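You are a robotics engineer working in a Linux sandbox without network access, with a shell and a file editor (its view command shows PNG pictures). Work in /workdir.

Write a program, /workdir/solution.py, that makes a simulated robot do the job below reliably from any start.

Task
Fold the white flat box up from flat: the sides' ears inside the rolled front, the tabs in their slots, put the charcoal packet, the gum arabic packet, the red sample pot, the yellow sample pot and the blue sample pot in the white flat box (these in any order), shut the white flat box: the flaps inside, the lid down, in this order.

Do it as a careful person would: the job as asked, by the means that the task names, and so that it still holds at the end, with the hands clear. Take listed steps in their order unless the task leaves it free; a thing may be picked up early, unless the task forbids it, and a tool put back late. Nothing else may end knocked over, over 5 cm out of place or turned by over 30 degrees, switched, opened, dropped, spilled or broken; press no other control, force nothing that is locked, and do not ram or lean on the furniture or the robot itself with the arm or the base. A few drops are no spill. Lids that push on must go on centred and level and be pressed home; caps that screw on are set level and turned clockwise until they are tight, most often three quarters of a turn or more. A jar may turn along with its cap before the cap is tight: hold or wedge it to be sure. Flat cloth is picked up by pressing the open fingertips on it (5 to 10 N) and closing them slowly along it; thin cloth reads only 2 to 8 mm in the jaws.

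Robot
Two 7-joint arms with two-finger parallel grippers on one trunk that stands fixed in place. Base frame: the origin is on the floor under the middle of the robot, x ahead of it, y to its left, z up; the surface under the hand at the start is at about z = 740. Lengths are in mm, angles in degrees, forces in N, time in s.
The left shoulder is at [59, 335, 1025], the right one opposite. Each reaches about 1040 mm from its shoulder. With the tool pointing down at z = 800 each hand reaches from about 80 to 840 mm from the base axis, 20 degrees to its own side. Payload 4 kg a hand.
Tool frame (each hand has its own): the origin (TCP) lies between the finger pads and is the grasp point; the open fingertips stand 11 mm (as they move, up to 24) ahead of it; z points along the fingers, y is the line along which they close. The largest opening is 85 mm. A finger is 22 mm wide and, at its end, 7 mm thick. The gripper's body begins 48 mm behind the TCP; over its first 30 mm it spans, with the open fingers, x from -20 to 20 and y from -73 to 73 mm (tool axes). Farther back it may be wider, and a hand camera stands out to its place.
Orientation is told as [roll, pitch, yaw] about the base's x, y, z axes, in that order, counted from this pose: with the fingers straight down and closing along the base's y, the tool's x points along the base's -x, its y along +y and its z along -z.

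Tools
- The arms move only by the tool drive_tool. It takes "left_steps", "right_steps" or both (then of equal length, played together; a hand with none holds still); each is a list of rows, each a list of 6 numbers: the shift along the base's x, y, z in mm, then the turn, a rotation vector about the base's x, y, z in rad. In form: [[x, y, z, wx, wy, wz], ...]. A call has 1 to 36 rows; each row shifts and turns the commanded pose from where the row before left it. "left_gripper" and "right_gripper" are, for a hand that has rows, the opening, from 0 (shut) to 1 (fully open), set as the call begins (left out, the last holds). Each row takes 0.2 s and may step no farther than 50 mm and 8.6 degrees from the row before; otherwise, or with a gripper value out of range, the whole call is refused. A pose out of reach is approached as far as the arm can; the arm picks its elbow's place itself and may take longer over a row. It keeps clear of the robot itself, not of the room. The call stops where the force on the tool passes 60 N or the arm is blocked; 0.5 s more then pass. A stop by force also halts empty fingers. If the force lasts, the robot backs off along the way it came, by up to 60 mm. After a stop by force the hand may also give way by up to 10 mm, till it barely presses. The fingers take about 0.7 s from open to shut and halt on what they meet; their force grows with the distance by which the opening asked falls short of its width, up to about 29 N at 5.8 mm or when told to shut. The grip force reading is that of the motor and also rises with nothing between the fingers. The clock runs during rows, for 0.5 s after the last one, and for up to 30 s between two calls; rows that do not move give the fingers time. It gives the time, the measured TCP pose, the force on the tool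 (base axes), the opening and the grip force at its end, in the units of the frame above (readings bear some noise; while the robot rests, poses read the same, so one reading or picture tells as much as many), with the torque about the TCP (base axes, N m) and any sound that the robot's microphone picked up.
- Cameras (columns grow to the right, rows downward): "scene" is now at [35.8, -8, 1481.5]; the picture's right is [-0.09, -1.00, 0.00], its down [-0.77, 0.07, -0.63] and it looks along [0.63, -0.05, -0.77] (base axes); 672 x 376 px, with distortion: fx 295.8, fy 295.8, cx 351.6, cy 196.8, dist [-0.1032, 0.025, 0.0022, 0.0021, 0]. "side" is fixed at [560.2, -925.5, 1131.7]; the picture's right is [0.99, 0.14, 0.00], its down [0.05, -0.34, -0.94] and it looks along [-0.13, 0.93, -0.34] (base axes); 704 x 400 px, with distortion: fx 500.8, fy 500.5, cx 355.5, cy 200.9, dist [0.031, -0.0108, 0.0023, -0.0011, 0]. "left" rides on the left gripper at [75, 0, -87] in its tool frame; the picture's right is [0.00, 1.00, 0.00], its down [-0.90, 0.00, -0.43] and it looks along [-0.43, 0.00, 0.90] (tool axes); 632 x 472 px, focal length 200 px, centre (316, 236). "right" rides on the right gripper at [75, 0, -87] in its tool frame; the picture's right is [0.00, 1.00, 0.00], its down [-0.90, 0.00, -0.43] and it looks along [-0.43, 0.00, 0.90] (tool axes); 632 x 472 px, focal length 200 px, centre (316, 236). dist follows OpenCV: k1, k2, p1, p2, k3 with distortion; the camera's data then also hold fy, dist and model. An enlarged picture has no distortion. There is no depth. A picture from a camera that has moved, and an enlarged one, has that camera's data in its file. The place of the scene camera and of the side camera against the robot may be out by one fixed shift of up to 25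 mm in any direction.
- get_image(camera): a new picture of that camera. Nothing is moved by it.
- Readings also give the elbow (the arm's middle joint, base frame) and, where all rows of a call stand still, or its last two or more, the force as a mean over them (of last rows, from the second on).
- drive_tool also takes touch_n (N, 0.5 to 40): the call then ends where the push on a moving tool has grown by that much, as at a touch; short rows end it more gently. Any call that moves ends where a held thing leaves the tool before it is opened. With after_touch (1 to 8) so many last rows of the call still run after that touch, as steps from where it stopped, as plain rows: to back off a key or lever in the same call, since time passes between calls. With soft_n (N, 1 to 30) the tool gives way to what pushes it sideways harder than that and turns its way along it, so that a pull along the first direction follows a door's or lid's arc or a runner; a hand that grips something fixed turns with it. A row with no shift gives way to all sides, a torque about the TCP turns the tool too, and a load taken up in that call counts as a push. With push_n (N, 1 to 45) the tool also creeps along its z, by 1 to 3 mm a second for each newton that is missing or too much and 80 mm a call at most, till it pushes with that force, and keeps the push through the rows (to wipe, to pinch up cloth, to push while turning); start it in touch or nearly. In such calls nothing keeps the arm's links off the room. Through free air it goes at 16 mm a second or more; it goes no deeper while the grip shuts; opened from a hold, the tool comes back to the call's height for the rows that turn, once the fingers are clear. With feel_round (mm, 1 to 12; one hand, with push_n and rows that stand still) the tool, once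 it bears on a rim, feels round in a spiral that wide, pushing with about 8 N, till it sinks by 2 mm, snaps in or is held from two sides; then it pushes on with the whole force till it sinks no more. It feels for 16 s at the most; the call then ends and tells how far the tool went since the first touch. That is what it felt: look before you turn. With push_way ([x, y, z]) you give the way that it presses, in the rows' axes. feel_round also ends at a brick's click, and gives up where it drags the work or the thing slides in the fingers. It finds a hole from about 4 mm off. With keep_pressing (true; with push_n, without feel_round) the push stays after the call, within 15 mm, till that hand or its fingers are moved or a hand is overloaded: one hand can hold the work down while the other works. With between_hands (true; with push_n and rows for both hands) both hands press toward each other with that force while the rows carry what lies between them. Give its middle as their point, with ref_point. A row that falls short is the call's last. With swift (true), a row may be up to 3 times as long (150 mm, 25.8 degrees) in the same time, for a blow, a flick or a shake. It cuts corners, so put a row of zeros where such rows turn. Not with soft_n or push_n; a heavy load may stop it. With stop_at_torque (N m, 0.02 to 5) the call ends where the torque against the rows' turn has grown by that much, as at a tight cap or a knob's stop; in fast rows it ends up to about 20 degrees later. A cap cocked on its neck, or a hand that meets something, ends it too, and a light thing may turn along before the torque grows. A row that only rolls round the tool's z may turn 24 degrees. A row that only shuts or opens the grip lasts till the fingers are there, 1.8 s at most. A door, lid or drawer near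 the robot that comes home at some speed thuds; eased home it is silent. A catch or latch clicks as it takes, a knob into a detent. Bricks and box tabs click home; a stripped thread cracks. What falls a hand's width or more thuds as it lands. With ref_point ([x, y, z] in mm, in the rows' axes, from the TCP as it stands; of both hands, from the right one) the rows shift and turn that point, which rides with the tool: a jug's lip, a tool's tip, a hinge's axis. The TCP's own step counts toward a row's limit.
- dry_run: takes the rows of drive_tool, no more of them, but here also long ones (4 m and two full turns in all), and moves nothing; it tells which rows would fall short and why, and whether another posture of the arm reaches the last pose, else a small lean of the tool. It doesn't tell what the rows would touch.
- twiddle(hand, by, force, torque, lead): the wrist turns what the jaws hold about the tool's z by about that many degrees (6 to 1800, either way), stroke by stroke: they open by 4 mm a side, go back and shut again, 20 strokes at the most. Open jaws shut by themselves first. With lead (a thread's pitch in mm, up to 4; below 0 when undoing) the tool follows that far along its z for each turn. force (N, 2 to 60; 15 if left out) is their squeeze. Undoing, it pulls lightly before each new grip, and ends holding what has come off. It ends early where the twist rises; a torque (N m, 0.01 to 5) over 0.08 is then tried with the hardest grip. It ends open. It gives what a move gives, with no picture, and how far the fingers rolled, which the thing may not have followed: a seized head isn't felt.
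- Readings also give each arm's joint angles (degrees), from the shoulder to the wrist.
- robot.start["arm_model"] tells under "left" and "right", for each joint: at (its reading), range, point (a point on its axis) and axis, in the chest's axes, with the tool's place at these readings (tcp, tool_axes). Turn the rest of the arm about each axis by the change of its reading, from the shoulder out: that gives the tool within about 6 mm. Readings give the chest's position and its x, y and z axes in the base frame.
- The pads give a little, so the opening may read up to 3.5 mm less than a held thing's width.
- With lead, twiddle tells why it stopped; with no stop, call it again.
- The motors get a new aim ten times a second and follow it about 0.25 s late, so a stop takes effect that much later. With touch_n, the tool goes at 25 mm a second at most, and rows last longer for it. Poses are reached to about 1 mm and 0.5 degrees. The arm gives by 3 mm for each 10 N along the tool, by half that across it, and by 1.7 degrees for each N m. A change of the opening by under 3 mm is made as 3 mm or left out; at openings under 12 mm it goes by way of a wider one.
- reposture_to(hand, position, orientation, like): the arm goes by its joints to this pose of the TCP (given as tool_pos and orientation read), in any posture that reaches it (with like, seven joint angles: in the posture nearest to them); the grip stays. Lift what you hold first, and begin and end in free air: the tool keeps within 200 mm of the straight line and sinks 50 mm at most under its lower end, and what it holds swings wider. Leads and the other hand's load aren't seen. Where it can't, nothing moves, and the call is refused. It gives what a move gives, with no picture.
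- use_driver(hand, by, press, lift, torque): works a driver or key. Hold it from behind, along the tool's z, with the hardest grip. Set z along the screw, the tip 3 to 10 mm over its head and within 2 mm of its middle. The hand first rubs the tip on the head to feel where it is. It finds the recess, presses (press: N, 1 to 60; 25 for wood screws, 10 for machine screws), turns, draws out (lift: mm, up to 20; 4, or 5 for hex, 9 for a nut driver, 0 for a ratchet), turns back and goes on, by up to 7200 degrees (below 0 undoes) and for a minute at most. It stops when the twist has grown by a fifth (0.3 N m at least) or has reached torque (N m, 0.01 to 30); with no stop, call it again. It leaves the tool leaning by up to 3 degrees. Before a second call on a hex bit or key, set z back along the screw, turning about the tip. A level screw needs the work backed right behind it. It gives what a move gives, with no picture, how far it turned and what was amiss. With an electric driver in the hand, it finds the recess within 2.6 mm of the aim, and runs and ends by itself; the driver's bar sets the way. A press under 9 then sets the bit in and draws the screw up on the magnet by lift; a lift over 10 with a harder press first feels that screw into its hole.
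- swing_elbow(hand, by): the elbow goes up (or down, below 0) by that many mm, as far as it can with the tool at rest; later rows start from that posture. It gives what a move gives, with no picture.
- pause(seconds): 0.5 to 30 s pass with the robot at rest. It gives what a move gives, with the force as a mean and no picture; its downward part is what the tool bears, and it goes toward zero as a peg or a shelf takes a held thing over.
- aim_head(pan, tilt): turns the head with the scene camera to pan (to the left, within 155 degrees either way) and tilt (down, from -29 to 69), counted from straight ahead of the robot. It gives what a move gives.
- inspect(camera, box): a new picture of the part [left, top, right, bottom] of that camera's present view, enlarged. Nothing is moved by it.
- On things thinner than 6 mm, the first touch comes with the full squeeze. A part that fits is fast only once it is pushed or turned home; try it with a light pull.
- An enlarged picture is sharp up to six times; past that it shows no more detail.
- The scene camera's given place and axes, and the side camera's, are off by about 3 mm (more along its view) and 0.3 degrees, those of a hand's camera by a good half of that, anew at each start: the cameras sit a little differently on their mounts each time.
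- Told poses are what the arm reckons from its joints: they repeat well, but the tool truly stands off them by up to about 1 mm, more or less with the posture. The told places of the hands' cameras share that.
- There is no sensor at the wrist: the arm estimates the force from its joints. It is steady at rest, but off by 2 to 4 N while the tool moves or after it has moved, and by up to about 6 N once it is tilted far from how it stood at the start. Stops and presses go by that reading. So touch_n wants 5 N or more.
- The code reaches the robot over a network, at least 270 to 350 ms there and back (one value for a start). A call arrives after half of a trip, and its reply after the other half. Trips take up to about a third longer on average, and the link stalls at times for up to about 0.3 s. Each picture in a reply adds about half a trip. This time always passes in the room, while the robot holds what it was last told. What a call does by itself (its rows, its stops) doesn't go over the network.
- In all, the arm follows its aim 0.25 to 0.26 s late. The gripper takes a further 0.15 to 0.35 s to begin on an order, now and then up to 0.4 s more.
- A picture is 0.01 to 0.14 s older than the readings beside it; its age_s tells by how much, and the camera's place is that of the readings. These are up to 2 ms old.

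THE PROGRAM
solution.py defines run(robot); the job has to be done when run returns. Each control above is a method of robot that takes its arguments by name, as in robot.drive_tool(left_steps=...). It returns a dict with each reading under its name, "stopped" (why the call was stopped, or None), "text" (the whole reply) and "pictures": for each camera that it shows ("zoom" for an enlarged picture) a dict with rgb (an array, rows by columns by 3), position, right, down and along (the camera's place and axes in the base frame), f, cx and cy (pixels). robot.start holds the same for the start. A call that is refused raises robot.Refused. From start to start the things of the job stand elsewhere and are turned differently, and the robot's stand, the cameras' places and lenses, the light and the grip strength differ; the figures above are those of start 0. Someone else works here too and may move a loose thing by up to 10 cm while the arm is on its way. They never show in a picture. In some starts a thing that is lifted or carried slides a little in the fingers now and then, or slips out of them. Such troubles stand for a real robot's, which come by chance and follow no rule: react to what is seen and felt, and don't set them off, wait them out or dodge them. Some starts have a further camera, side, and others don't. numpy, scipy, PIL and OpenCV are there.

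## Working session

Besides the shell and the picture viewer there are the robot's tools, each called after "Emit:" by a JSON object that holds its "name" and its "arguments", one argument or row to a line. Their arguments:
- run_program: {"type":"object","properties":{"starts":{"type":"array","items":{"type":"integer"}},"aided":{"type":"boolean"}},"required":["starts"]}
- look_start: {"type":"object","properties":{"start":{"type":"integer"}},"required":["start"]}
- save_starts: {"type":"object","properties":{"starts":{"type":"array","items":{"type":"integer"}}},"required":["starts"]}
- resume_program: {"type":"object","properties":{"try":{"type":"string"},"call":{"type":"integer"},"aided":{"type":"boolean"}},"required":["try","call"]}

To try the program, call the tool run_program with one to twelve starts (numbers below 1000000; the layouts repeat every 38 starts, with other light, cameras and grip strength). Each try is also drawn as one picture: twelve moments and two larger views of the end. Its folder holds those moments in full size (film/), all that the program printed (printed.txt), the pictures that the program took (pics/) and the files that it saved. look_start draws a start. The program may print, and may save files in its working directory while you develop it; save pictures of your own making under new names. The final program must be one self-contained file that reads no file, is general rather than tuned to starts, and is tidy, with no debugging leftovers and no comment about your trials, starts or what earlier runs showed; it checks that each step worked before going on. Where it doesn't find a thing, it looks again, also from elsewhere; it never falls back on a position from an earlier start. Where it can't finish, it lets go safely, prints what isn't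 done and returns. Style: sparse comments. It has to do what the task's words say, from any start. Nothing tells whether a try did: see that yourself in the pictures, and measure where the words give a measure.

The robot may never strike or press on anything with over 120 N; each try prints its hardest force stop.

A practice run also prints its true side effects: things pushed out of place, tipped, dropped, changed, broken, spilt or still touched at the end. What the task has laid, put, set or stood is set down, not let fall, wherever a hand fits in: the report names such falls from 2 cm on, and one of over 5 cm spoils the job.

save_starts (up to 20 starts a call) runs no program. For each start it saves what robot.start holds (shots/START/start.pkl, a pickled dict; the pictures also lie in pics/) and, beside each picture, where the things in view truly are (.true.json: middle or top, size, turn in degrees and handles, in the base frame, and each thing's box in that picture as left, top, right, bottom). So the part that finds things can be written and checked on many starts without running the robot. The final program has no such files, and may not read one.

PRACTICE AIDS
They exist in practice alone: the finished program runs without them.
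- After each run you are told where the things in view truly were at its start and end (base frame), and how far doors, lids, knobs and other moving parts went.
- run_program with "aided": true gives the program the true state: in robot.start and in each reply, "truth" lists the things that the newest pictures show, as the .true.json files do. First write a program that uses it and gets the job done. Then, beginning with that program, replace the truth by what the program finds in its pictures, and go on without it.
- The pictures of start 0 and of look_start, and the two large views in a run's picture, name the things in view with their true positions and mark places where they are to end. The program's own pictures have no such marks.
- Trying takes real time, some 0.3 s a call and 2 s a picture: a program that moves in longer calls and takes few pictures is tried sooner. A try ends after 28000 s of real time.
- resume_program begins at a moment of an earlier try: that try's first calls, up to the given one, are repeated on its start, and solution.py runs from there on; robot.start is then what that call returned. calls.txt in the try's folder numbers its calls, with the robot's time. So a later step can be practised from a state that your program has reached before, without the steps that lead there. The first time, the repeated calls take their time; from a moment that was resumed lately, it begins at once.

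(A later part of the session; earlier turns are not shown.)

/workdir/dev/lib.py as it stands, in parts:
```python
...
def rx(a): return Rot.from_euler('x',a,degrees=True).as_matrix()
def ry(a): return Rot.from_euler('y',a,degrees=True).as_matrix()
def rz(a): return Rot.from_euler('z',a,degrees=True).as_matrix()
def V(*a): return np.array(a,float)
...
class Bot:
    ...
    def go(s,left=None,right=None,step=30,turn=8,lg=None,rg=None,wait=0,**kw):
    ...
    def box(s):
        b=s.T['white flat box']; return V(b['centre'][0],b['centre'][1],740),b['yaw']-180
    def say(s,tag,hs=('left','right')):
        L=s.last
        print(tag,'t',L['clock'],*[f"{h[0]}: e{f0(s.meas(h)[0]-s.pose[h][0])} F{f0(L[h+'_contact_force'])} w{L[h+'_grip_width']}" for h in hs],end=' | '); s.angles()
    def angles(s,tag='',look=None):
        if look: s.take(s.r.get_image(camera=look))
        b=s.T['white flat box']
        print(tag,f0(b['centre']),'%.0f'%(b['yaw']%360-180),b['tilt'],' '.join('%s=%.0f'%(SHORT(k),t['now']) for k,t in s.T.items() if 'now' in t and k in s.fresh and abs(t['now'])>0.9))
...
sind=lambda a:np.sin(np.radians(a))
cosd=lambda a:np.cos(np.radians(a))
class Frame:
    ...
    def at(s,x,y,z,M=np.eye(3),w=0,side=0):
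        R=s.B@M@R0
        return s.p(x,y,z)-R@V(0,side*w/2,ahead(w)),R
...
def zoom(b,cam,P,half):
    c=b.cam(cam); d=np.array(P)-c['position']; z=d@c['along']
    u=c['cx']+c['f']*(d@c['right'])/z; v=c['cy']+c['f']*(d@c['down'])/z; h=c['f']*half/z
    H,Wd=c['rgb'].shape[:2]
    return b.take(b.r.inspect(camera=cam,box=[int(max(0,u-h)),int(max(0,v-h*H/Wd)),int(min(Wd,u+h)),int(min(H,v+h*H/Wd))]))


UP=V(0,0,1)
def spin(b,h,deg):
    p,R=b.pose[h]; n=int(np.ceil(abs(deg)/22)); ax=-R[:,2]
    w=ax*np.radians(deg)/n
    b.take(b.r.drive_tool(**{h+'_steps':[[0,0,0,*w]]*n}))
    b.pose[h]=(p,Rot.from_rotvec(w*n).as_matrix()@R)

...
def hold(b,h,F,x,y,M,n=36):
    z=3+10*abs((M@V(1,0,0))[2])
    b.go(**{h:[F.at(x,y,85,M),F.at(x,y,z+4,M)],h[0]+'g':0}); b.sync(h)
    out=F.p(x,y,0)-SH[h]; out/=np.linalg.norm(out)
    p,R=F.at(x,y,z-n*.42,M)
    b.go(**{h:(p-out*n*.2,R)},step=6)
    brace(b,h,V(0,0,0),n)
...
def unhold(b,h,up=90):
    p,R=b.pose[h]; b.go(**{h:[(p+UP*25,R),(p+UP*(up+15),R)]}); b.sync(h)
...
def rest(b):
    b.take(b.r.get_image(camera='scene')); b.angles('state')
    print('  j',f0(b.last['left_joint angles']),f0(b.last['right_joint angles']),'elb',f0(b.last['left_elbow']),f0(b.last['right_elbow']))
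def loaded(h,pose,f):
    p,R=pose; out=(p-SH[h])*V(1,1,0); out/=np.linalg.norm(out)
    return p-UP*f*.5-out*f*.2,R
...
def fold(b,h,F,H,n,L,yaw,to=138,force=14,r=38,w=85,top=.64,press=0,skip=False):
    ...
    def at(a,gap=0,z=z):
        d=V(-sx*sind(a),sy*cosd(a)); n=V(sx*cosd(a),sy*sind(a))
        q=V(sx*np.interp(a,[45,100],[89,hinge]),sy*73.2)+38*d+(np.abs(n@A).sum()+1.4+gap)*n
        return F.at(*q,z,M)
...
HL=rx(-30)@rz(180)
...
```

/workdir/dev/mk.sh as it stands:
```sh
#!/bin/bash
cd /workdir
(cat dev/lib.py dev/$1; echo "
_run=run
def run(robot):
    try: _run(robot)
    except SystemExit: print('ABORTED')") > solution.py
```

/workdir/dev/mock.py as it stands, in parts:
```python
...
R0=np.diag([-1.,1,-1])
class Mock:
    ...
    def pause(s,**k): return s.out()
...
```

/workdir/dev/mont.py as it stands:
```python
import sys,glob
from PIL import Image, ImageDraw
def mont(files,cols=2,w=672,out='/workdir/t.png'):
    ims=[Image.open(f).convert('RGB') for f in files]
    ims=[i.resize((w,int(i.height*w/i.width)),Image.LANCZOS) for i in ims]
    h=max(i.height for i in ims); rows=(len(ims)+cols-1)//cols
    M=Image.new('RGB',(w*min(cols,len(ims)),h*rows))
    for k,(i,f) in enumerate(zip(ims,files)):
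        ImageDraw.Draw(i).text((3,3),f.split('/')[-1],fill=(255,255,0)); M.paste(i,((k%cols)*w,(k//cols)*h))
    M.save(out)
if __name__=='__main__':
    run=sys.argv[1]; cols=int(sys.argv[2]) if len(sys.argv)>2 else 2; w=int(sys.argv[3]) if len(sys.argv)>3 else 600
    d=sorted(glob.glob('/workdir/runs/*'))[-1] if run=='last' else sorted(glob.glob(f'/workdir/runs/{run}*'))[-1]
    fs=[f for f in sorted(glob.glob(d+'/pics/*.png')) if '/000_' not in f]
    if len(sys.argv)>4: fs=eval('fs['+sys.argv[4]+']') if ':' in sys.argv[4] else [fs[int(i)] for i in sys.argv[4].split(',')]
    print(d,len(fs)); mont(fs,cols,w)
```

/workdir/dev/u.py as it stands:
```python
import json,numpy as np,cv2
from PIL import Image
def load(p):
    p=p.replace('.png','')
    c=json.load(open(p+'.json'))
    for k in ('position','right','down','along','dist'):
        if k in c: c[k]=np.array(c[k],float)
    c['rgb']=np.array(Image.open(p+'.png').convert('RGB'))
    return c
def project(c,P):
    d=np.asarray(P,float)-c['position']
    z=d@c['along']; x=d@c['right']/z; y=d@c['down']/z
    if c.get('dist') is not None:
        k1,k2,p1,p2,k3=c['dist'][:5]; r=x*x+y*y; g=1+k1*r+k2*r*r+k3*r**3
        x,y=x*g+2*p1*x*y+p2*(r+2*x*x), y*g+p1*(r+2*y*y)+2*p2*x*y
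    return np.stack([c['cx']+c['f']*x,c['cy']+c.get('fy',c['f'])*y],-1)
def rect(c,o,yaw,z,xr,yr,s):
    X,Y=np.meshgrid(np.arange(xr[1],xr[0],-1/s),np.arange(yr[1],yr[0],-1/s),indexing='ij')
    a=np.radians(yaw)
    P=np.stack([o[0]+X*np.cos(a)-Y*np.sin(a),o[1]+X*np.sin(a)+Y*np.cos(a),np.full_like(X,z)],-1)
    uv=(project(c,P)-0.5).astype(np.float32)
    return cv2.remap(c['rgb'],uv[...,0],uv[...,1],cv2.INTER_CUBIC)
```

```bash
cd /workdir; tail -2 runs/040_start36/calls.txt; cat > dev/e22.py <<'E'
def u(a): return V(-cosd(a),sind(a))
def lidpt(be,la,s,off=0):
    return V(-76.5,1.4)+51*u(be)+s*u(be+la)+off*u(be+la+90)
def run(robot):
    b=Bot(robot)
    rest(b); F=Frame(*b.box())
    M=rx(-15)@rz(270)
    b.pose['left']=loaded('left',F.at(0,75,54.6,M),22)
    def push(be,la,l,s=120,x=0):
        q=lidpt(be,la,s,-1.4-11*abs(cosd(be+la+l-90)))
        return F.at(x,q[0],q[1],rx(l)@rz(-90))
    b.go(right=[F.at(0,-290,15,rx(50)@rz(-90)),F.at(0,-255,15,rx(50)@rz(-90)),push(25,0,50,130),push(42,3,50,130),push(60,6,45,125),push(78,12,40)],step=16); b.say('90')
    b.go(right=[push(88,22,40,110),push(90,40,35,105),push(90,50,35,105)],step=16); b.say('50')
    def L(la,tilt,x1,s=105):
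        q=lidpt(90,la,s,-1.4-11*abs(cosd(la+35)))
        Mt=rx(35)@ry(-tilt)@rz(-90); side=np.sign((Mt@R0)[0,1])
        return F.at(x1,q[0],q[1],Mt,85,side)
    b.go(right=[push(90,50,35,105),L(50,0,-10),L(50,0,-52),L(50,19,-52)],rg=1,step=10); b.say('L')
    zoom(b,'side',F.p(0,0,70),160)
    b.go(left=[F.at(0,78,70,M),F.at(0,130,110,M),F.at(150,100,140,rz(180))]); b.say('free')
    def W(la,x):
        q=lidpt(90,la,105,27)
        return F.at(x+11,q[0],q[1],ry(8)@rz(180))
    b.go(left=[W(47,140)],right=L(47,19,-52)); b.say('ready')
    b.go(left=W(47,110),right=L(47,19,-30),step=6); b.say('half')
    b.go(left=W(47,83),right=L(47,19,-3),step=6); b.say('in')
    zoom(b,'side',F.p(0,0,70),160)
    b.go(left=[W(52,83),W(58,83)],right=[L(52,19,-3),L(58,19,-3)],step=5); b.say('58')
    zoom(b,'side',F.p(0,0,70),160)
    b.go(left=W(58,110),right=L(58,19,-25),step=6); b.say('let go')
    b.go(left=[F.at(130,40,130,rz(180)),F.at(60,130,130,rz(230)),F.at(0,120,90,M),F.at(0,75,58,M)],right=[L(58,0,-25),L(58,0,42)]); b.say('post')
    b.go(left=loaded('left',F.at(0,75,54.6,M),16),step=5,wait=1); b.say('left on',['left'])
    def P(la,s=95):
        q=lidpt(90,la,s,-1.4-11*abs(cosd(la+35)))
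        return F.at(0,q[0],q[1],rx(35)@rz(-90),85,0)
    for la in (66,74,80):
        b.go(right=P(la),step=8); b.say('%d'%la)
    b.go(left=[F.at(0,80,75,M),F.at(0,200,120,M)])
    for la in (88,92,96):
        b.go(right=P(la),step=5); b.say('%d'%la,['right'])
    p,R=b.pose['right']
    b.go(right=(p+UP*60,R),step=10)
    b.go(right=F.at(0,-200,200,rx(20)@rz(-90)))
    rest(b)
    zoom(b,'side',F.p(0,0,50),160); b.angles()
    robot.pause(seconds=30); rest(b)
E
sh dev/mk.sh e22.py; python3 dev/mock.py 36 2>&1 | grep -E "!!|Error|ABORT|line"
```

```text
182 395.8 s drive_tool
183 396.1 s get_image
```

Emit:
{"name": "resume_program", "arguments": {
  "try": "runs/040_start36",
  "call": 182,
  "aided": true
}}

```text
start 36: the program ran to its end; ended at 425 s after 12 calls; force stops 1, the hardest at 64 N; side effects: set box lid is still touched; set box right dust is still touched; set box left dust is still touched; picture: runs/041_start36/film.png
truly, at the start (base frame, mm): white flat box middle [551.0, 45.0, 741.0], turned 176.0 degrees; charcoal packet middle [614.0, -364.0, 757.0], turned -25.0 degrees; white flat box inside top [551.0, 43.0, 743.0], turned 176.0 degrees; gum arabic packet middle [569.0, -459.0, 758.0], turned -25.0 degrees; sample pot middle [644.0, 337.0, 763.0], turned -93.0 degrees; sample pot middle [565.0, 340.0, 763.0], turned -93.0 degrees; sample pot middle [485.0, 344.0, 763.0], turned -93.0 degrees; white flat box inner wall middle [563.0, 204.0, 741.0], turned to -0.0 degrees (shut 90.0, open 0.0); white flat box right front ear middle [445.0, 156.0, 741.0], turned to -0.0 degrees (shut 90.0, open 0.0); white flat box wall top middle [561.0, 176.0, 741.0], turned to -0.0 degrees (shut 90.0, open 0.0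); white flat box front wall middle [559.0, 147.0, 741.0], turned to -0.0 degrees (shut 90.0, open 0.0); jar board middle [565.0, 340.0, 744.0], turned -93.0 degrees; white flat box right lid wing middle [433.0, -149.0, 741.0], turned to 0.0 degrees (shut 90.0, open 0.0); white flat box right back ear middle [430.0, -48.0, 741.0], turned to 0.0 degrees (shut 90.0, open 0.0); white flat box lid middle [537.0, -154.0, 741.0], turned to 0.0 degrees (shut 90.0, open 0.0); white flat box back wall middle [544.0, -57.0, 741.0], turned to -0.0 degrees (shut 90.0, open 0.0)
truly, at the end (base frame, mm): white flat box middle [555.0, 66.0, 741.0], turned 174.0 degrees; charcoal packet middle [533.0, 93.0, 752.0], turned -6.0 degrees; white flat box inside top [555.0, 64.0, 743.0], turned 174.0 degrees; gum arabic packet middle [596.0, 27.0, 753.0], turned -96.0 degrees; sample pot middle [614.0, 83.0, 758.0], turned -99.0 degrees; sample pot middle [546.0, 36.0, 758.0], turned -99.0 degrees; sample pot middle [497.0, 40.0, 758.0], turned -99.0 degrees; white flat box left lid wing middle [646.0, 43.0, 835.0], turned to 64.5 degrees (shut 90.0, open 0.0); white flat box right lid wing middle [461.0, 62.0, 835.0], turned to 64.3 degrees (shut 90.0, open 0.0); white flat box lid middle [552.0, 37.0, 845.0], turned to 43.8 degrees (shut 90.0, open 0.0); white flat box lid flap middle [559.0, 104.0, 887.0], turned to 75.0 degrees (shut 90.0, open 0.0); white flat box right side middle [467.0, 75.0, 767.0], turned to 91.5 degrees (shut 90.0, open 0.0); white flat box left side middle [643.0, 57.0, 767.0], turned to 91.5 degrees (shut 90.0, open 0.0); white flat box right back ear middle [488.0, -1.0, 766.0], turned to 89.6 degrees (shut 90.0, open 0.0); white flat box wall top middle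 [563.0, 139.0, 793.0], turned to 82.6 degrees (shut 90.0, open 0.0); white flat box back wall middle [548.0, -11.0, 767.0], turned to 89.1 degrees (shut 90.0, open 0.0)
truly, parts that move: white flat box inner wall turns from 90 (shut) to 0 (open) degrees: -0 at the start, -0 to 97.3 on the way, 96.8 at the end; white flat box right front ear turns from 90 (shut) to 0 (open) degrees: -0 at the start, -0 to 89.7 on the way, 89.6 at the end; white flat box wall top turns from 90 (shut) to 0 (open) degrees: -0 at the start, -0 to 82.6 on the way, 82.6 at the end; white flat box front wall turns from 90 (shut) to 0 (open) degrees: -0 at the start, -0 to 89.5 on the way, 89.5 at the end; white flat box right lid wing turns from 90 (shut) to 0 (open) degrees: 0 at the start, 0 to 98.9 on the way, 64.3 at the end; white flat box right back ear turns from 90 (shut) to 0 (open) degrees: 0 at the start, 0 to 90 on the way, 89.6 at the end; white flat box lid turns from 90 (shut) to 0 (open) degrees: 0 at the start, -2.6 to 49.2 on the way, 43.8 at the end; white flat box back wall turns from 90 (shut) to 0 (open) degrees: -0 at the start, -0.2 to 89.1 on the way, 89.1 at the end
state (549 45 741) -5 0 top=82 front=90 inner=97 flap=75 Ffe=90 Nfe=90 lid=-3 Fside=89 Nside=89
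  j (51 64 75 92 -77 85 -48) (-57 74 -63 99 15 42 91) elb (310 40 1201) (273 -671 1149)
90 t 402.7 l: e(4 -0 10) F(2 -0 17) w0.0 r: e(-0 -1 -0) F(1 -2 2) w0.0 |  (549 45 742) -5 0 top=82 front=90 inner=97 flap=75 Ffe=90 Nfe=90 lid=10 Fwing=54 Nwing=50
50 t 405.4 l: e(4 -0 10) F(2 0 17) w0.0 r: e(0 -2 1) F(2 -5 7) w0.0 |  (549 45 742) -5 0 top=82 front=90 inner=97 flap=75 Ffe=90 Nfe=90 lid=48 Fwing=47 Nwing=47
L t 410.6 l: e(4 -0 10) F(1 1 17) w0.0 r: e(-1 -1 -1) F(1 -2 2) w85.3 |  (549 46 741) -5 0 top=82 front=90 inner=97 flap=75 Ffe=90 Nfe=90 lid=49 Nside=89 Nwing=44
free t 415.5 l: e(2 0 1) F(1 0 0) w0.0 r: e(0 -1 -1) F(1 -1 2) w85.3 |  (549 46 741) -5 0 top=82 inner=97 flap=75 Nfe=90 lid=49 Nside=89 Fwing=44 Nwing=44 Nbe=90
   ! left hand out of reach, approached as far as the arm can: row 2 (row 2: joint 4 at its end (1 is at the shoulder); short by 4.0 mm and 1.0 degrees)
ready t 417.7 l: e(0 0 0) F(2 0 0) w0.0 r: e(1 1 -3) F(2 -1 2) w85.3 |  (549 46 741) -5 0 top=82 flap=75 Nfe=90 lid=47 Fside=89 Nside=89 Fwing=44 Nwing=44 Nbe=90
half t 420.1 l: e(1 -1 1) F(1 -0 0) w0.0 r: e(0 1 -2) F(2 0 3) w85.3 |  (549 45 741) -5 0 top=82 flap=75 Nfe=90 lid=47 Fside=89 Nside=89 Fwing=49 Nwing=46 Nbe=90
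in t 422.0 l: e(0 0 0) F(28 -1 2) w0.0 r: e(0 0 0) F(-23 -3 16) w86.4 |  (548 55 741) -4 0 top=83 flap=75 Nfe=90 lid=44 Fside=92 Nside=92 Fwing=64 Nwing=64 Nbe=90
   stopped: stopped in row 7 (right hand): the force on the tool passed its limit at 64 N (the reading
ABORTED
```

```bash
cd /workdir; python3 - <<'E'
import sys; sys.path.insert(0,'dev')
from u import *
import json,cv2
from PIL import Image
best=[]
ims=[]
for n,cam in ((36,'right'),(2,'right'),(15,'right')):
    c=load(f'shots/{n}/pics/000_{cam}.png')
    T={t['name']:t for t in json.load(open(f'shots/{n}/pics/000_scene.true.json'))['things']}
    b=T['white flat box']
    im=rect(c,b['centre'],b['yaw']-180,742.8,(-150,150),(-330,-60),2.0).copy()
    for x in range(-150,151,10):
        cv2.line(im,(0,int((150-x)*2)),(6 if x%50 else 540,int((150-x)*2)),(255,0,0),1)
    for y in np.arange(-127.5,-330,-10):
        cv2.line(im,(int((-60-y)*2),0),(int((-60-y)*2),600 if (y+127.5)%50==0 else 8),(0,0,255),1)
    ims.append(im)
Image.fromarray(np.hstack(ims)).save('m0.png')
E
python3 dev/mont.py 041_start36 2 700 -2:
```

```text
/workdir/runs/041_start36 2
```

View /workdir/m0.png

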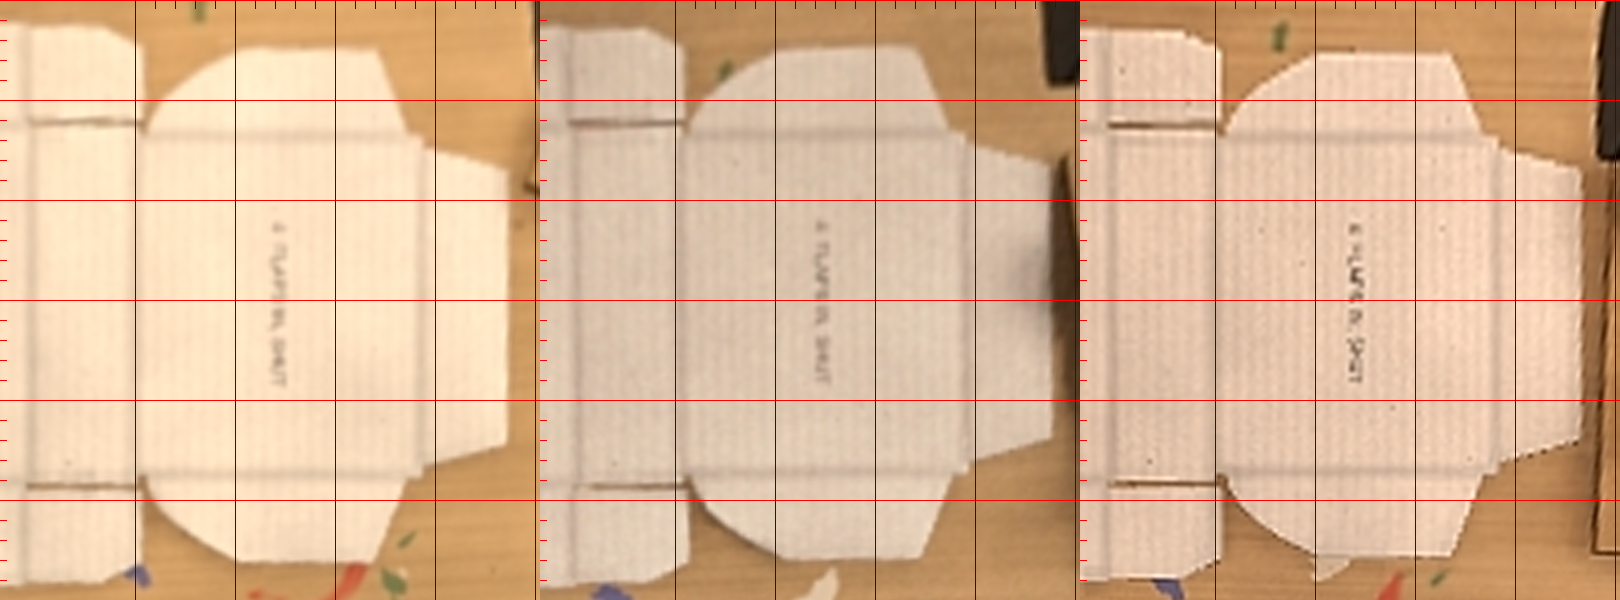

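View /workdir/t.png

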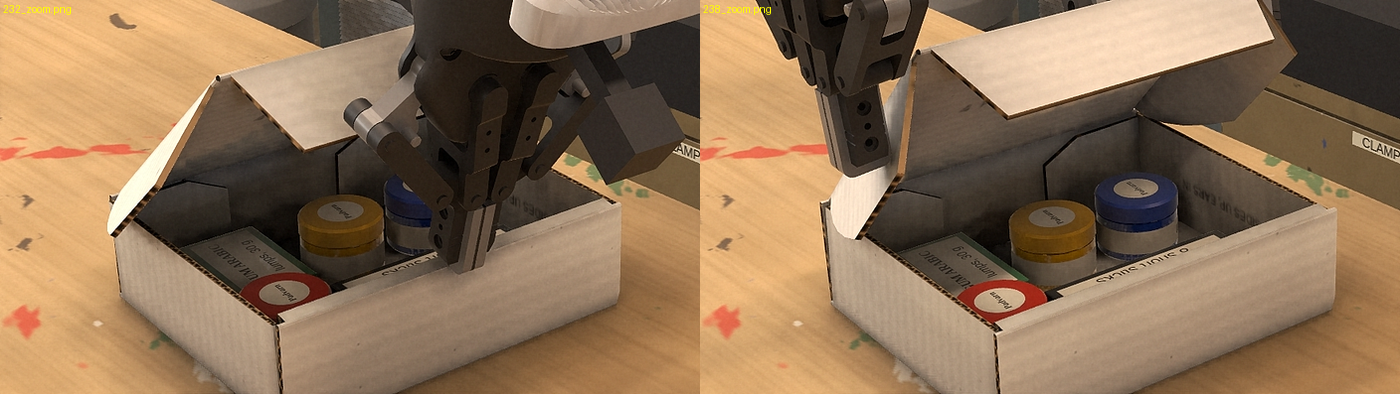

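```bash
cd /workdir; sed -n 183,196p runs/041_start36/calls.txt | tr '\n' ';'; cat > dev/e22.py <<'E'
def u(a): return V(-cosd(a),sind(a))
def lidpt(be,la,s,off=0):
    return V(-76.5,1.4)+51*u(be)+s*u(be+la)+off*u(be+la+90)
def run(robot):
    b=Bot(robot)
    rest(b); F=Frame(*b.box())
    M=rx(-15)@rz(270)
    def L(be,la,tilt,x1,s=105):
        q=lidpt(be,la,s,-1.4-11*abs(cosd(be+la-90+40)))
        Mt=rx(40)@ry(-tilt)@rz(-90); side=np.sign((Mt@R0)[0,1])
        return F.at(x1,q[0],q[1],Mt,85,side)
    def W(be,la,x):
        q=lidpt(be,la,100,27)
        return F.at(x+11,q[0],q[1],ry(5)@rz(180))
    b.go(left=[W(83,39,122)],right=L(83,39,19,-45),step=8); b.say('ready')
    b.go(left=W(83,39,103),right=L(83,39,19,-23),step=6); b.say('half')
    b.go(left=W(83,39,83),right=L(83,39,19,-3),step=6); b.say('in')
    zoom(b,'side',F.p(0,0,70),160)
    b.go(left=[W(87,43,83),W(90,49,83),W(90,56,83)],right=[L(87,43,19,-3),L(90,49,19,-3),L(90,56,19,-3)],step=5); b.say('56')
    zoom(b,'side',F.p(0,0,70),160)
    b.go(left=W(90,56,110),right=L(90,56,19,-25),step=6); b.say('let go')
    p,R=b.pose['right']
    b.go(right=(p-R[:,2]*45,R)); b.say('off')
    F=Frame(*b.box())
    b.go(left=[F.at(130,40,130,rz(180)),F.at(60,130,130,rz(230)),F.at(0,120,90,M),F.at(0,75,58,M)],rg=0,right=L(88,30,0,0)); b.say('post')
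    b.go(left=loaded('left',F.at(0,75,54.6,M),16),step=5,wait=1); b.say('left on',['left'])
    def P(la,s=95):
        q=lidpt(90,la,s,-1.4-11*abs(cosd(la+35)))
        return F.at(0,q[0],q[1],rx(35)@rz(-90))
    for la in (55,66,74,80):
        b.go(right=P(la),step=8); b.say('%d'%la)
    b.go(left=[F.at(0,80,75,M),F.at(0,200,120,M)])
    for la in (88,92,96):
        b.go(right=P(la),step=5); b.say('%d'%la,['right'])
    p,R=b.pose['right']
    b.go(right=(p+UP*60,R),step=10)
    b.go(right=F.at(0,-200,200,rx(20)@rz(-90)))
    rest(b)
    zoom(b,'side',F.p(0,0,50),160); b.angles()
    robot.pause(seconds=30); rest(b)
E
sh dev/mk.sh e22.py
```

```text
183 396.1 s get_image;184 402.7 s drive_tool;185 405.4 s drive_tool;186 410.6 s drive_tool;187 410.9 s get_image;188 411.4 s inspect;189 415.5 s drive_tool;190 417.7 s drive_tool;191 420.1 s drive_tool;192 422.0 s drive_tool;193 422.3 s inspect;194 424.6 s drive_tool;
```

Emit:
{"name": "resume_program", "arguments": {
  "try": "runs/041_start36",
  "call": 190,
  "aided": true
}}

```text
start 36: the program ran to its end; ended at 487 s after 26 calls; force stops 0; side effects: none; picture: runs/042_start36/film.png
truly, at the start (base frame, mm): white flat box middle [551.0, 45.0, 741.0], turned 176.0 degrees; charcoal packet middle [614.0, -364.0, 757.0], turned -25.0 degrees; white flat box inside top [551.0, 43.0, 743.0], turned 176.0 degrees; gum arabic packet middle [569.0, -459.0, 758.0], turned -25.0 degrees; sample pot middle [644.0, 337.0, 763.0], turned -93.0 degrees; sample pot middle [565.0, 340.0, 763.0], turned -93.0 degrees; sample pot middle [485.0, 344.0, 763.0], turned -93.0 degrees; white flat box inner wall middle [563.0, 204.0, 741.0], turned to -0.0 degrees (shut 90.0, open 0.0);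 white flat box right front ear middle [445.0, 156.0, 741.0], turned to -0.0 degrees (shut 90.0, open 0.0); white flat box wall top middle [561.0, 176.0, 741.0], turned to -0.0 degrees (shut 90.0, open 0.0); white flat box front wall middle [559.0, 147.0, 741.0], turned to -0.0 degrees (shut 90.0, open 0.0); jar board middle [565.0, 340.0, 744.0], turned -93.0 degrees; white flat box right lid wing middle [433.0, -149.0, 741.0], turned to 0.0 degrees (shut 90.0, open 0.0); white flat box right back ear middle [430.0, -48.0, 741.0], turned to 0.0 degrees (shut 90.0, open 0.0); white flat box lid middle [537.0, -154.0, 741.0], turned to 0.0 degrees (shut 90.0, open 0.0); white flat box back wall middle [544.0, -57.0, 741.0], turned to -0.0 degrees (shut 90.0, open 0.0)
truly, at the end (base frame, mm): white flat box middle [545.0, 50.0, 741.0], turned 169.0 degrees; charcoal packet middle [525.0, 80.0, 752.0], turned -11.0 degrees; white flat box inside top [544.0, 48.0, 743.0], turned 169.0 degrees; gum arabic packet middle [582.0, 9.0, 753.0], turned -101.0 degrees; sample pot middle [605.0, 64.0, 758.0], turned -103.0 degrees; sample pot middle [534.0, 21.0, 758.0], turned -104.0 degrees; sample pot middle [485.0, 29.0, 758.0], turned -104.0 degrees; white flat box wall top middle [558.0, 122.0, 793.0], turned to 82.4 degrees (shut 90.0, open 0.0); jar board middle [565.0, 340.0, 744.0], turned -93.0 degrees; white flat box front wall middle [559.0, 125.0, 767.0], turned to 89.5 degrees (shut 90.0, open 0.0); white flat box inner wall middle [558.0, 118.0, 768.0], turned to 96.7 degrees (shut 90.0, open 0.0); white flat box lid flap middle [557.0, 114.0, 765.0], turned to 91.0 degrees (shut 90.0, open 0.0); white flat box lid middle [544.0, 45.0, 789.0], turned to 92.2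 degrees (shut 90.0, open 0.0); white flat box back wall middle [531.0, -26.0, 767.0], turned to 90.5 degrees (shut 90.0, open 0.0); white flat box right back ear middle [472.0, -11.0, 767.0], turned to 90.0 degrees (shut 90.0, open 0.0); white flat box left back ear middle [591.0, -34.0, 767.0], turned to 90.0 degrees (shut 90.0, open 0.0)
truly, parts that move: white flat box inner wall turns from 90 (shut) to 0 (open) degrees: -0 at the start, -0 to 96.8 on the way, 96.7 at the end; white flat box right front ear turns from 90 (shut) to 0 (open) degrees: -0 at the start, -0 to -0 on the way, -0 at the end; white flat box wall top turns from 90 (shut) to 0 (open) degrees: -0 at the start, -0 to 82.4 on the way, 82.4 at the end; white flat box front wall turns from 90 (shut) to 0 (open) degrees: -0 at the start, -0 to 89.5 on the way, 89.5 at the end; white flat box right lid wing turns from 90 (shut) to 0 (open) degrees: 0 at the start, 0 to 87.9 on the way, 87.9 at the end; white flat box right back ear turns from 90 (shut) to 0 (open) degrees: 0 at the start, 0 to 90 on the way, 90 at the end; white flat box lid turns from 90 (shut) to 0 (open) degrees: 0 at the start, -2.6 to 92.2 on the way, 92.2 at the end; white flat box back wall turns from 90 (shut) to 0 (open) degrees: -0 at the start, -0 to 90.6 on the way, 90.5 at the end
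=89 Fside=89 back=84 Fbe=89
in t 424.4 l: e(2 0 1) F(7 0 -0) w0.0 r: e(-3 0 0) F(-3 -2 4) w86.0 |  (551 46 742) -5 0 Nwing=82 Nside=89 Fwing=95 lid=39 flap=75 Nbe=89 Fside=89 back=83 Fbe=89
56 t 428.5 l: e(3 1 1) F(8 2 -1) w0.0 r: e(-3 -1 1) F(-3 -4 6) w85.5 |  (547 48 741) -11 0 Nwing=87 Nside=89 Fwing=92 lid=53 flap=75 Nbe=90 top=82 Fside=89 inner=97
let go t 431.0 l: e(0 -1 -0) F(2 -1 0) w0.0 r: e(-0 -0 0) F(2 -1 1) w85.3 |  (545 49 741) -11 0 Nwing=87 Nside=89 Fwing=87 lid=54 flap=75 Nbe=90 top=82 Fside=89 inner=97
off t 432.2 l: e(0 -1 0) F(2 -0 0) w0.0 r: e(-1 0 0) F(2 2 0) w85.3 |  (545 49 741) -11 0 Nwing=87 Nside=89 Fwing=87 lid=54 flap=75 Nbe=90 top=82 Fside=89 Fbe=90
post t 436.7 l: e(1 -1 0) F(2 1 1) w0.0 r: e(-0 -0 -0) F(2 2 2) w0.0 |  (545 49 741) -11 0 Nwing=87 Nside=89 Fwing=87 lid=54 flap=77 top=82 Fside=89 inner=97 front=90
left on t 438.3 l: e(2 -2 8) F(3 0 12) w0.0 |  (545 49 741) -11 0 Nwing=87 Nside=89 Fwing=87 lid=54 flap=78 top=82 Fside=89 inner=97 front=90
55 t 440.7 l: e(2 -2 8) F(3 0 12) w0.0 r: e(0 0 1) F(2 -1 4) w0.0 |  (545 49 741) -11 0 Nwing=87 Fwing=87 lid=54 flap=78 top=82 Fside=89 inner=97 back=90 front=90
66 t 442.2 l: e(2 -1 8) F(4 0 12) w0.0 r: e(-1 -1 2) F(3 -1 9) w0.0 |  (545 49 741) -11 0 Nwing=87 Nside=89 Fwing=87 lid=64 flap=96 top=82 inner=97 back=90 front=90
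74 t 443.4 l: e(2 -1 8) F(4 1 12) w0.0 r: e(-0 -0 1) F(4 0 8) w0.0 |  (545 49 741) -11 0 Nwing=87 Nside=89 Fwing=87 lid=73 flap=104 top=82 inner=97 back=90 front=90
80 t 444.7 l: e(2 -1 8) F(4 1 12) w0.0 r: e(-0 -1 2) F(3 -3 6) w0.0 |  (545 49 741) -11 0 Nwing=87 Nside=89 Fwing=87 lid=78 flap=105 top=82 inner=97 back=90 front=90
88 t 448.1 r: e(-1 -0 1) F(2 0 7) w0.0 |  (545 49 741) -11 0 Nwing=88 Nside=89 Fwing=88 lid=87 flap=93 top=82 inner=97 back=90 front=90
92 t 449.3 r: e(-0 -0 2) F(2 -1 10) w0.0 |  (545 49 741) -11 0 Nwing=88 Nside=89 Fwing=88 lid=90 flap=91 top=82 inner=97 back=90 front=90
96 t 450.6 r: e(-0 0 5) F(0 -3 13) w0.0 |  (545 50 741) -11 0 Nwing=88 Fwing=88 lid=92 flap=91 top=82 Fside=90 inner=97 back=90 front=90
state (545 50 741) -11 0 lid=92 flap=91 Nbe=90 top=82 inner=97 back=90 Fbe=90 front=90
  j (36 62 81 83 -70 97 -36) (-29 35 -60 97 17 52 47) elb (370 117 1215) (265 -452 1371)
 (545 50 741) -11 0 lid=92 flap=91 Nbe=90 top=82 inner=97 back=90 Fbe=90 front=90
state (545 50 741) -11 0 lid=92 flap=91 Nbe=90 top=82 inner=97 back=90 Fbe=90 front=90
  j (36 62 81 83 -70 97 -36) (-29 35 -60 97 17 52 47) elb (370 117 1215) (265 -452 1371)
```

```bash
cd /workdir; sed -n 168,178p runs/040_start36/calls.txt | tr '\n' ';'; cat > dev/e23.py <<'E'
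def u(a): return V(-cosd(a),sind(a))
def lidpt(be,la,s,off=0):
    return V(-76.5,1.4)+51*u(be)+s*u(be+la)+off*u(be+la+90)
def run(robot):
    b=Bot(robot)
    rest(b); F=Frame(*b.box())
    b.go(left=F.at(0,-100,130,HL),right=[F.at(60,-280,110,rz(140)),F.at(150,-222,110,rz(90))],lg=0,rg=60/85)
    hold(b,'left',F,-10,-170,HL,25)
    fold(b,'right',F,(84.5,-222),(1,0),43.5,90,w=60,to=132,r=32,press=16,skip=True)
    unhold(b,'left',80)
    F=Frame(*b.box())
    M=rx(-15)@rz(270)
    b.go(left=F.at(0,110,100,rz(180),25),right=[F.at(60,-280,110,rz(140)),F.at(20,-270,90,rz(180),40)],lg=0,rg=40/85); spin(b,'left',88)
    b.go(left=[F.at(0,75,75,M),F.at(0,75,58,M)],right=[F.at(20,-270,60,rz(180),40),F.at(20,-270,20,rz(180),40)])
    b.go(left=loaded('left',F.at(0,75,54.6,M),26),step=5,wait=1); b.say('left on',['left'])
    b.go(right=F.at(20,-270.6,18,rz(180),0),rg=0,wait=2)
    def grip(be,la,tilt,w=0):
        q=lidpt(be,la,143.1)+17*u(90+tilt)
        return F.at(20,q[0],q[1],rx(-tilt)@rz(180),w)
    b.go(right=[grip(8,4,5),grip(20,8,12),grip(34,11,22),grip(47,13,32)],step=14)
    p,R=b.pose['right']
    b.go(right=[(p,R),(p,R),(p,R),(p-R[:,2]*30+UP*10,R)],rg=1); b.angles('released')
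    b.go(right=[F.at(0,-330,200,rx(20)@rz(-130)),F.at(0,-300,50,rx(50)@rz(-90))],rg=0)
    def push(be,la,l,s=120,x=0):
        q=lidpt(be,la,s,-1.4-11*abs(cosd(be+la+l-90)))
        return F.at(x,q[0],q[1],rx(l)@rz(-90))
    b.go(right=[F.at(0,-290,15,rx(50)@rz(-90)),F.at(0,-255,15,rx(50)@rz(-90)),push(25,0,50,130),push(42,3,50,130),push(60,6,45,125),push(78,12,40),push(88,22,40,110),push(90,33,40,105)],step=16); b.say('33')
    def L(be,la,tilt,x1,s=105):
        q=lidpt(be,la,s,-1.4-11*abs(cosd(be+la-90+40)))
        Mt=rx(40)@ry(-tilt)@rz(-90); side=np.sign((Mt@R0)[0,1])
        return F.at(x1,q[0],q[1],Mt,85,side)
    b.go(right=[L(90,33,0,0),L(90,33,0,-10),L(90,33,0,-48),L(90,33,19,-48)],rg=1,step=10); b.say('L')
    b.go(right=L(90,33,19,1),step=6); b.say('in')
    zoom(b,'side',F.p(0,0,70),160)
    b.go(right=[L(90,44,19,1),L(90,56,19,1)],step=5); b.say('56')
    b.go(right=[L(90,56,19,-15),L(90,56,0,-15),L(90,56,0,20)],step=8); b.say('let go')
    for la in (66,74,80):
        b.go(right=L(90,la,0,20,95),step=8); b.say('%d'%la)
    b.go(left=[F.at(0,80,75,M),F.at(0,200,120,M)])
    for la in (88,96):
        b.go(right=L(90,la,0,20,95),step=5); b.say('%d'%la,['right'])
    p,R=b.pose['right']
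    b.go(right=(p+UP*100,R),step=10)
    b.go(right=F.at(0,-200,200,rx(20)@rz(-90)))
    rest(b)
    robot.pause(seconds=30); rest(b)
    zoom(b,'side',F.p(0,0,50),160); b.angles()
E
sh dev/mk.sh e23.py;  python3 dev/mock.py 36 2>&1 | grep -E "!!|Error|ABORT|line"
```

```text
168 365.5 s drive_tool;169 367.4 s drive_tool;170 370.6 s drive_tool;171 372.4 s drive_tool;172 373.9 s drive_tool;173 374.2 s get_image;174 374.6 s inspect;175 376.4 s drive_tool;176 378.8 s drive_tool;177 381.2 s drive_tool;178 383.0 s drive_tool;
```

Emit:
{"name": "resume_program", "arguments": {
  "try": "runs/040_start36",
  "call": 172,
  "aided": true
}}

```text
start 36: the program ran to its end; ended at 482 s after 35 calls; force stops 0; side effects: none; picture: runs/043_start36/film.png
truly, at the start (base frame, mm): white flat box middle [551.0, 45.0, 741.0], turned 176.0 degrees; charcoal packet middle [614.0, -364.0, 757.0], turned -25.0 degrees; white flat box inside top [551.0, 43.0, 743.0], turned 176.0 degrees; gum arabic packet middle [569.0, -459.0, 758.0], turned -25.0 degrees; sample pot middle [644.0, 337.0, 763.0], turned -93.0 degrees; sample pot middle [565.0, 340.0, 763.0], turned -93.0 degrees; sample pot middle [485.0, 344.0, 763.0], turned -93.0 degrees; white flat box inner wall middle [563.0, 204.0, 741.0], turned to -0.0 degrees (shut 90.0, open 0.0); white flat box right front ear middle [445.0, 156.0, 741.0], turned to -0.0 degrees (shut 90.0, open 0.0); white flat box wall top middle [561.0, 176.0, 741.0], turned to -0.0 degrees (shut 90.0, open 0.0); white flat box front wall middle [559.0, 147.0, 741.0], turned to -0.0 degrees (shut 90.0, open 0.0); jar board middle [565.0, 340.0, 744.0], turned -93.0 degrees; white flat box right lid wing middle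 [433.0, -149.0, 741.0], turned to 0.0 degrees (shut 90.0, open 0.0); white flat box right back ear middle [430.0, -48.0, 741.0], turned to 0.0 degrees (shut 90.0, open 0.0); white flat box lid middle [537.0, -154.0, 741.0], turned to 0.0 degrees (shut 90.0, open 0.0); white flat box back wall middle [544.0, -57.0, 741.0], turned to -0.0 degrees (shut 90.0, open 0.0)
truly, at the end (base frame, mm): white flat box middle [571.0, 45.0, 741.0], turned -177.0 degrees; charcoal packet middle [545.0, 69.0, 752.0], turned 2.0 degrees; white flat box inside top [571.0, 43.0, 743.0], turned -177.0 degrees; gum arabic packet middle [617.0, 14.0, 753.0], turned -88.0 degrees; sample pot middle [626.0, 71.0, 758.0], turned -90.0 degrees; sample pot middle [566.0, 15.0, 758.0], turned -91.0 degrees; sample pot middle [517.0, 12.0, 758.0], turned -91.0 degrees; white flat box wall top middle [567.0, 118.0, 793.0], turned to 82.4 degrees (shut 90.0, open 0.0); jar board middle [565.0, 340.0, 744.0], turned -93.0 degrees; white flat box front wall middle [567.0, 122.0, 767.0], turned to 89.5 degrees (shut 90.0, open 0.0); white flat box inner wall middle [567.0, 114.0, 768.0], turned to 96.7 degrees (shut 90.0, open 0.0); white flat box lid flap middle [568.0, 111.0, 768.0], turned to 91.0 degrees (shut 90.0, open 0.0); white flat box left front ear middle [627.0, 121.0, 767.0], turned to 89.6 degrees (shut 90.0, open 0.0); white flat box lid middle [571.0, 40.0, 791.0], turned to 90.9 degrees (shut 90.0, open 0.0); white flat box right back ear middle [513.0, -31.0, 767.0], turned to 90.0 degrees (shut 90.0, open 0.0); white flat box back wall middle [574.0, -31.0, 767.0], turned to 90.5 degrees (shut 90.0, open 0.0)
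truly, parts that move: white flat box inner wall turns from 90 (shut) to 0 (open) degrees: -0 at the start, -0 to 97.3 on the way, 96.7 at the end; white flat box right front ear turns from 90 (shut) to 0 (open) degrees: -0 at the start, -0 to 89.6 on the way, 89.6 at the end; white flat box wall top turns from 90 (shut) to 0 (open) degrees: -0 at the start, -0 to 82.4 on the way, 82.4 at the end; white flat box front wall turns from 90 (shut) to 0 (open) degrees: -0 at the start, -0 to 89.5 on the way, 89.5 at the end; white flat box right lid wing turns from 90 (shut) to 0 (open) degrees: 0 at the start, 0 to 98.9 on the way, 87.9 at the end; white flat box right back ear turns from 90 (shut) to 0 (open) degrees: 0 at the start, 0 to 90 on the way, 90 at the end; white flat box lid turns from 90 (shut) to 0 (open) degrees: 0 at the start, -2.5 to 90.9 on the way, 90.9 at the end; white flat box back wall turns from 90 (shut) to 0 (open) degrees: -0 at the start, -0.2 to 90.5 on the way, 90.5 at the end
) -5 0 top=82 flap=91 Fside=89 Ffe=90 inner=97 front=90 Fbe=86 Fwing=54
  j (47 55 50 65 -40 76 3) (2 37 -15 91 11 54 -26) elb (303 79 1260) (310 -327 1363)
fold t 389.7 r: e(2 0 4) F(5 1 7) w60.8 |  (549 45 741) -5 0 flap=91 Fside=89 Fbe=86 Fwing=172 Nbe=86 Nside=89 Nwing=50
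left on t 403.0 l: e(4 -2 12) F(4 0 19) w0.0 |  (549 45 741) -5 0 top=82 flap=91 Ffe=90 inner=97 front=90 Fwing=92 Nside=89 Nfe=90
released (549 46 741) -5 0 top=82 Fside=89 Ffe=90 inner=97 front=90 Fbe=86 Nbe=86 Nside=89 Nfe=90
33 t 422.6 l: e(4 -1 12) F(2 0 19) w0.0 r: e(-0 -1 1) F(3 -2 4) w0.0 |  (549 46 741) -5 0 top=82 flap=77 Ffe=90 inner=97 front=90 lid=32 Fwing=92 Nwing=50 Nfe=90
L t 426.1 l: e(4 -1 12) F(3 0 19) w0.0 r: e(-1 -1 1) F(2 -2 3) w85.3 |  (549 46 741) -5 0 top=82 flap=77 Ffe=90 inner=97 front=90 lid=32 Nside=89 Nwing=50 Nfe=90
in t 428.7 l: e(4 -1 12) F(3 -0 18) w0.0 r: e(-5 -1 0) F(-3 0 3) w85.3 |  (549 45 741) -4 0 top=82 flap=77 Ffe=90 inner=97 front=90 lid=32 Nside=89 Nwing=91 Nfe=90
56 t 432.5 l: e(4 0 12) F(3 2 18) w0.0 r: e(-3 -3 -0) F(-3 -2 2) w85.5 |  (550 45 744) -4 2 top=82 flap=77 Ffe=90 inner=97 front=90 lid=54 Nside=89 Nwing=96 Nfe=90
let go t 435.3 l: e(6 1 12) F(9 2 16) w0.0 r: e(-9 -1 -1) F(-8 -3 2) w85.5 |  (558 47 742) 0 0 top=82 flap=79 Ffe=90 inner=97 front=90 lid=55 Nside=89 Nwing=87 Nfe=90
66 t 436.7 l: e(6 0 12) F(7 2 17) w0.0 r: e(-5 1 2) F(-5 0 8) w85.3 |  (563 46 741) 3 0 top=82 flap=94 Ffe=90 inner=97 front=90 lid=65 Nside=89 Nwing=87 Nfe=90
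74 t 438.0 l: e(6 0 12) F(8 2 17) w0.0 r: e(-6 1 1) F(-8 -1 8) w85.5 |  (563 46 741) 3 0 top=82 flap=102 Ffe=90 inner=97 front=90 lid=73 Nside=89 Nwing=87 Nfe=90
80 t 439.2 l: e(6 0 12) F(8 2 17) w0.0 r: e(-6 0 1) F(-6 -4 5) w85.5 |  (563 46 741) 3 0 top=82 flap=101 Ffe=90 inner=97 front=90 lid=78 Nside=89 Nwing=87 Nfe=90
88 t 443.0 r: e(-0 -1 2) F(1 -0 5) w85.3 |  (571 45 741) 3 0 top=82 flap=94 inner=97 front=90 lid=86 Nbe=90 Nside=89 Nwing=88 Nfe=90
96 t 444.4 r: e(1 -1 6) F(2 -2 13) w85.5 |  (571 45 741) 3 0 top=82 flap=91 inner=97 front=90 lid=91 Nbe=90 Nside=89 Nwing=88 Nfe=90
state (571 45 741) 3 0 top=82 flap=91 Ffe=90 inner=97 front=90 lid=91 Nbe=90 Nfe=90
  j (38 60 80 89 -69 94 -39) (-24 36 -51 90 11 57 61) elb (354 111 1231) (280 -436 1368)
state (571 45 741) 3 0 top=82 flap=91 Ffe=90 inner=97 front=90 lid=91 Nbe=90 Nfe=90
  j (38 60 80 89 -69 94 -39) (-24 36 -51 90 11 57 61) elb (354 111 1231) (280 -436 1368)
 (571 45 741) 3 0 top=82 flap=91 Ffe=90 inner=97 front=90 lid=91 Nbe=90 Nfe=90
```

```bash
cd /workdir; cat > dev/lay.py <<'E'
import json,glob,numpy as np,cv2
def things(n):
    T={}
    for f in sorted(glob.glob(f'/workdir/shots/{n}/pics/*.true.json')):
        for t in json.load(open(f))['things']:
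            k=t['name'].replace('white flat box ','')
            if k=='sample pot': k+=str(t['centre'])
            T[k]=t
    return T
def R2(a): a=np.radians(a); return np.array([[np.cos(a),-np.sin(a)],[np.sin(a),np.cos(a)]])
HALF=[(0,183),(31,183),(33,186),(64,186),(66,183),(84,183),(86,135),(90,131),(129,131),(139,111),(140,73),(140,-73),(139,-111),(129,-131),(86,-133),(94,-138),(105,-146),(116,-158),(124,-170),(128,-181),(128,-248),(85,-264),(80,-271),(69,-313),(0,-313)]
OUT=np.array(HALF+[(-x,y) for x,y in HALF[::-1]],float)
def board(t): return np.array(t['centre'][:2])+np.array([(1,1),(1,-1),(-1,-1),(-1,1)])*np.array(t['size'][:2])/2@R2(t['yaw']).T
def dense(P,k=8): return np.concatenate([P+(np.roll(P,-1,0)-P)*i/k for i in range(k)])
def clear(x,y,a,B):
    P=dense(OUT,3)@R2(a).T+(x,y)
    return min(-cv2.pointPolygonTest(B.astype(np.float32),tuple(map(float,p)),True) for p in P)
W={'left':[(150,28,315),(125,100,340),(0,290,300),(70,190,330),(0,-25,290)],'right':[(138,-222,315),(125,-90,340),(0,-50,290),(44,-32,340),(-25,26,340)]}
def reach(x,y,a):
    out=[]
    for h,s in (('left',(59,335,1025)),('right',(59,-335,1025))):
        P=np.array(W[h],float); Q=np.c_[P[:,:2]@R2(a).T+(x,y),P[:,2]+740]
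        out.append(np.linalg.norm(Q-s,axis=1).max())
    return out
if __name__=='__main__':
  for n in range(38):
    T=things(n); b=T['white flat box']; x,y=b['centre'][:2]; a=b['yaw']%360-180
    B=[board(T[k]) for k in ('jar board','goods board')]
    loc=lambda t:'(%4.0f %4.0f %4.0f)'%(*((np.array(t['centre'][:2])-(x,y))@R2(a)),(t['yaw']-a+90)%180-90)
    best=None
    for dx in range(-130,31,10):
        for dy in range(-80,81,10):
            for da in range(-30,31,5):
                c=np.hypot(dx,dy)+2*abs(da)+3*max(0,abs(a+da)-20)
                if best and c>=best[0]: continue
                if max(reach(x+dx,y+dy,a+da))>700: continue
                if min(clear(x+dx,y+dy,a+da,q) for q in B)<8: continue
                best=(c,dx,dy,da)
    print('%2d box %3.0f %4.0f %3.0f'%(n,x,y,a),'jar',loc(T['jar board']),'goods',loc(T['goods board']),'gaps %3.0f %3.0f'%tuple(clear(x,y,a,q) for q in B),'reach %3.0f %3.0f'%tuple(reach(x,y,a)),best and best[1:])
E
python3 dev/lay.py
```

```text
Traceback (most recent call last):
  File "/workdir/dev/lay.py", line 28, in <module>
    B=[board(T[k]) for k in ('jar board','goods board')]
             ~^^^
KeyError: 'jar board'
```

```bash
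cd /workdir; python3 -c "
import sys; sys.path.insert(0,'dev')
from mont import *
mont([f'shots/{n}/pics/000_scene.png' for n in (1,3,5,7,10,12,14,19,22,25,28,31)],3,560)"
```

```text
(no output)
```

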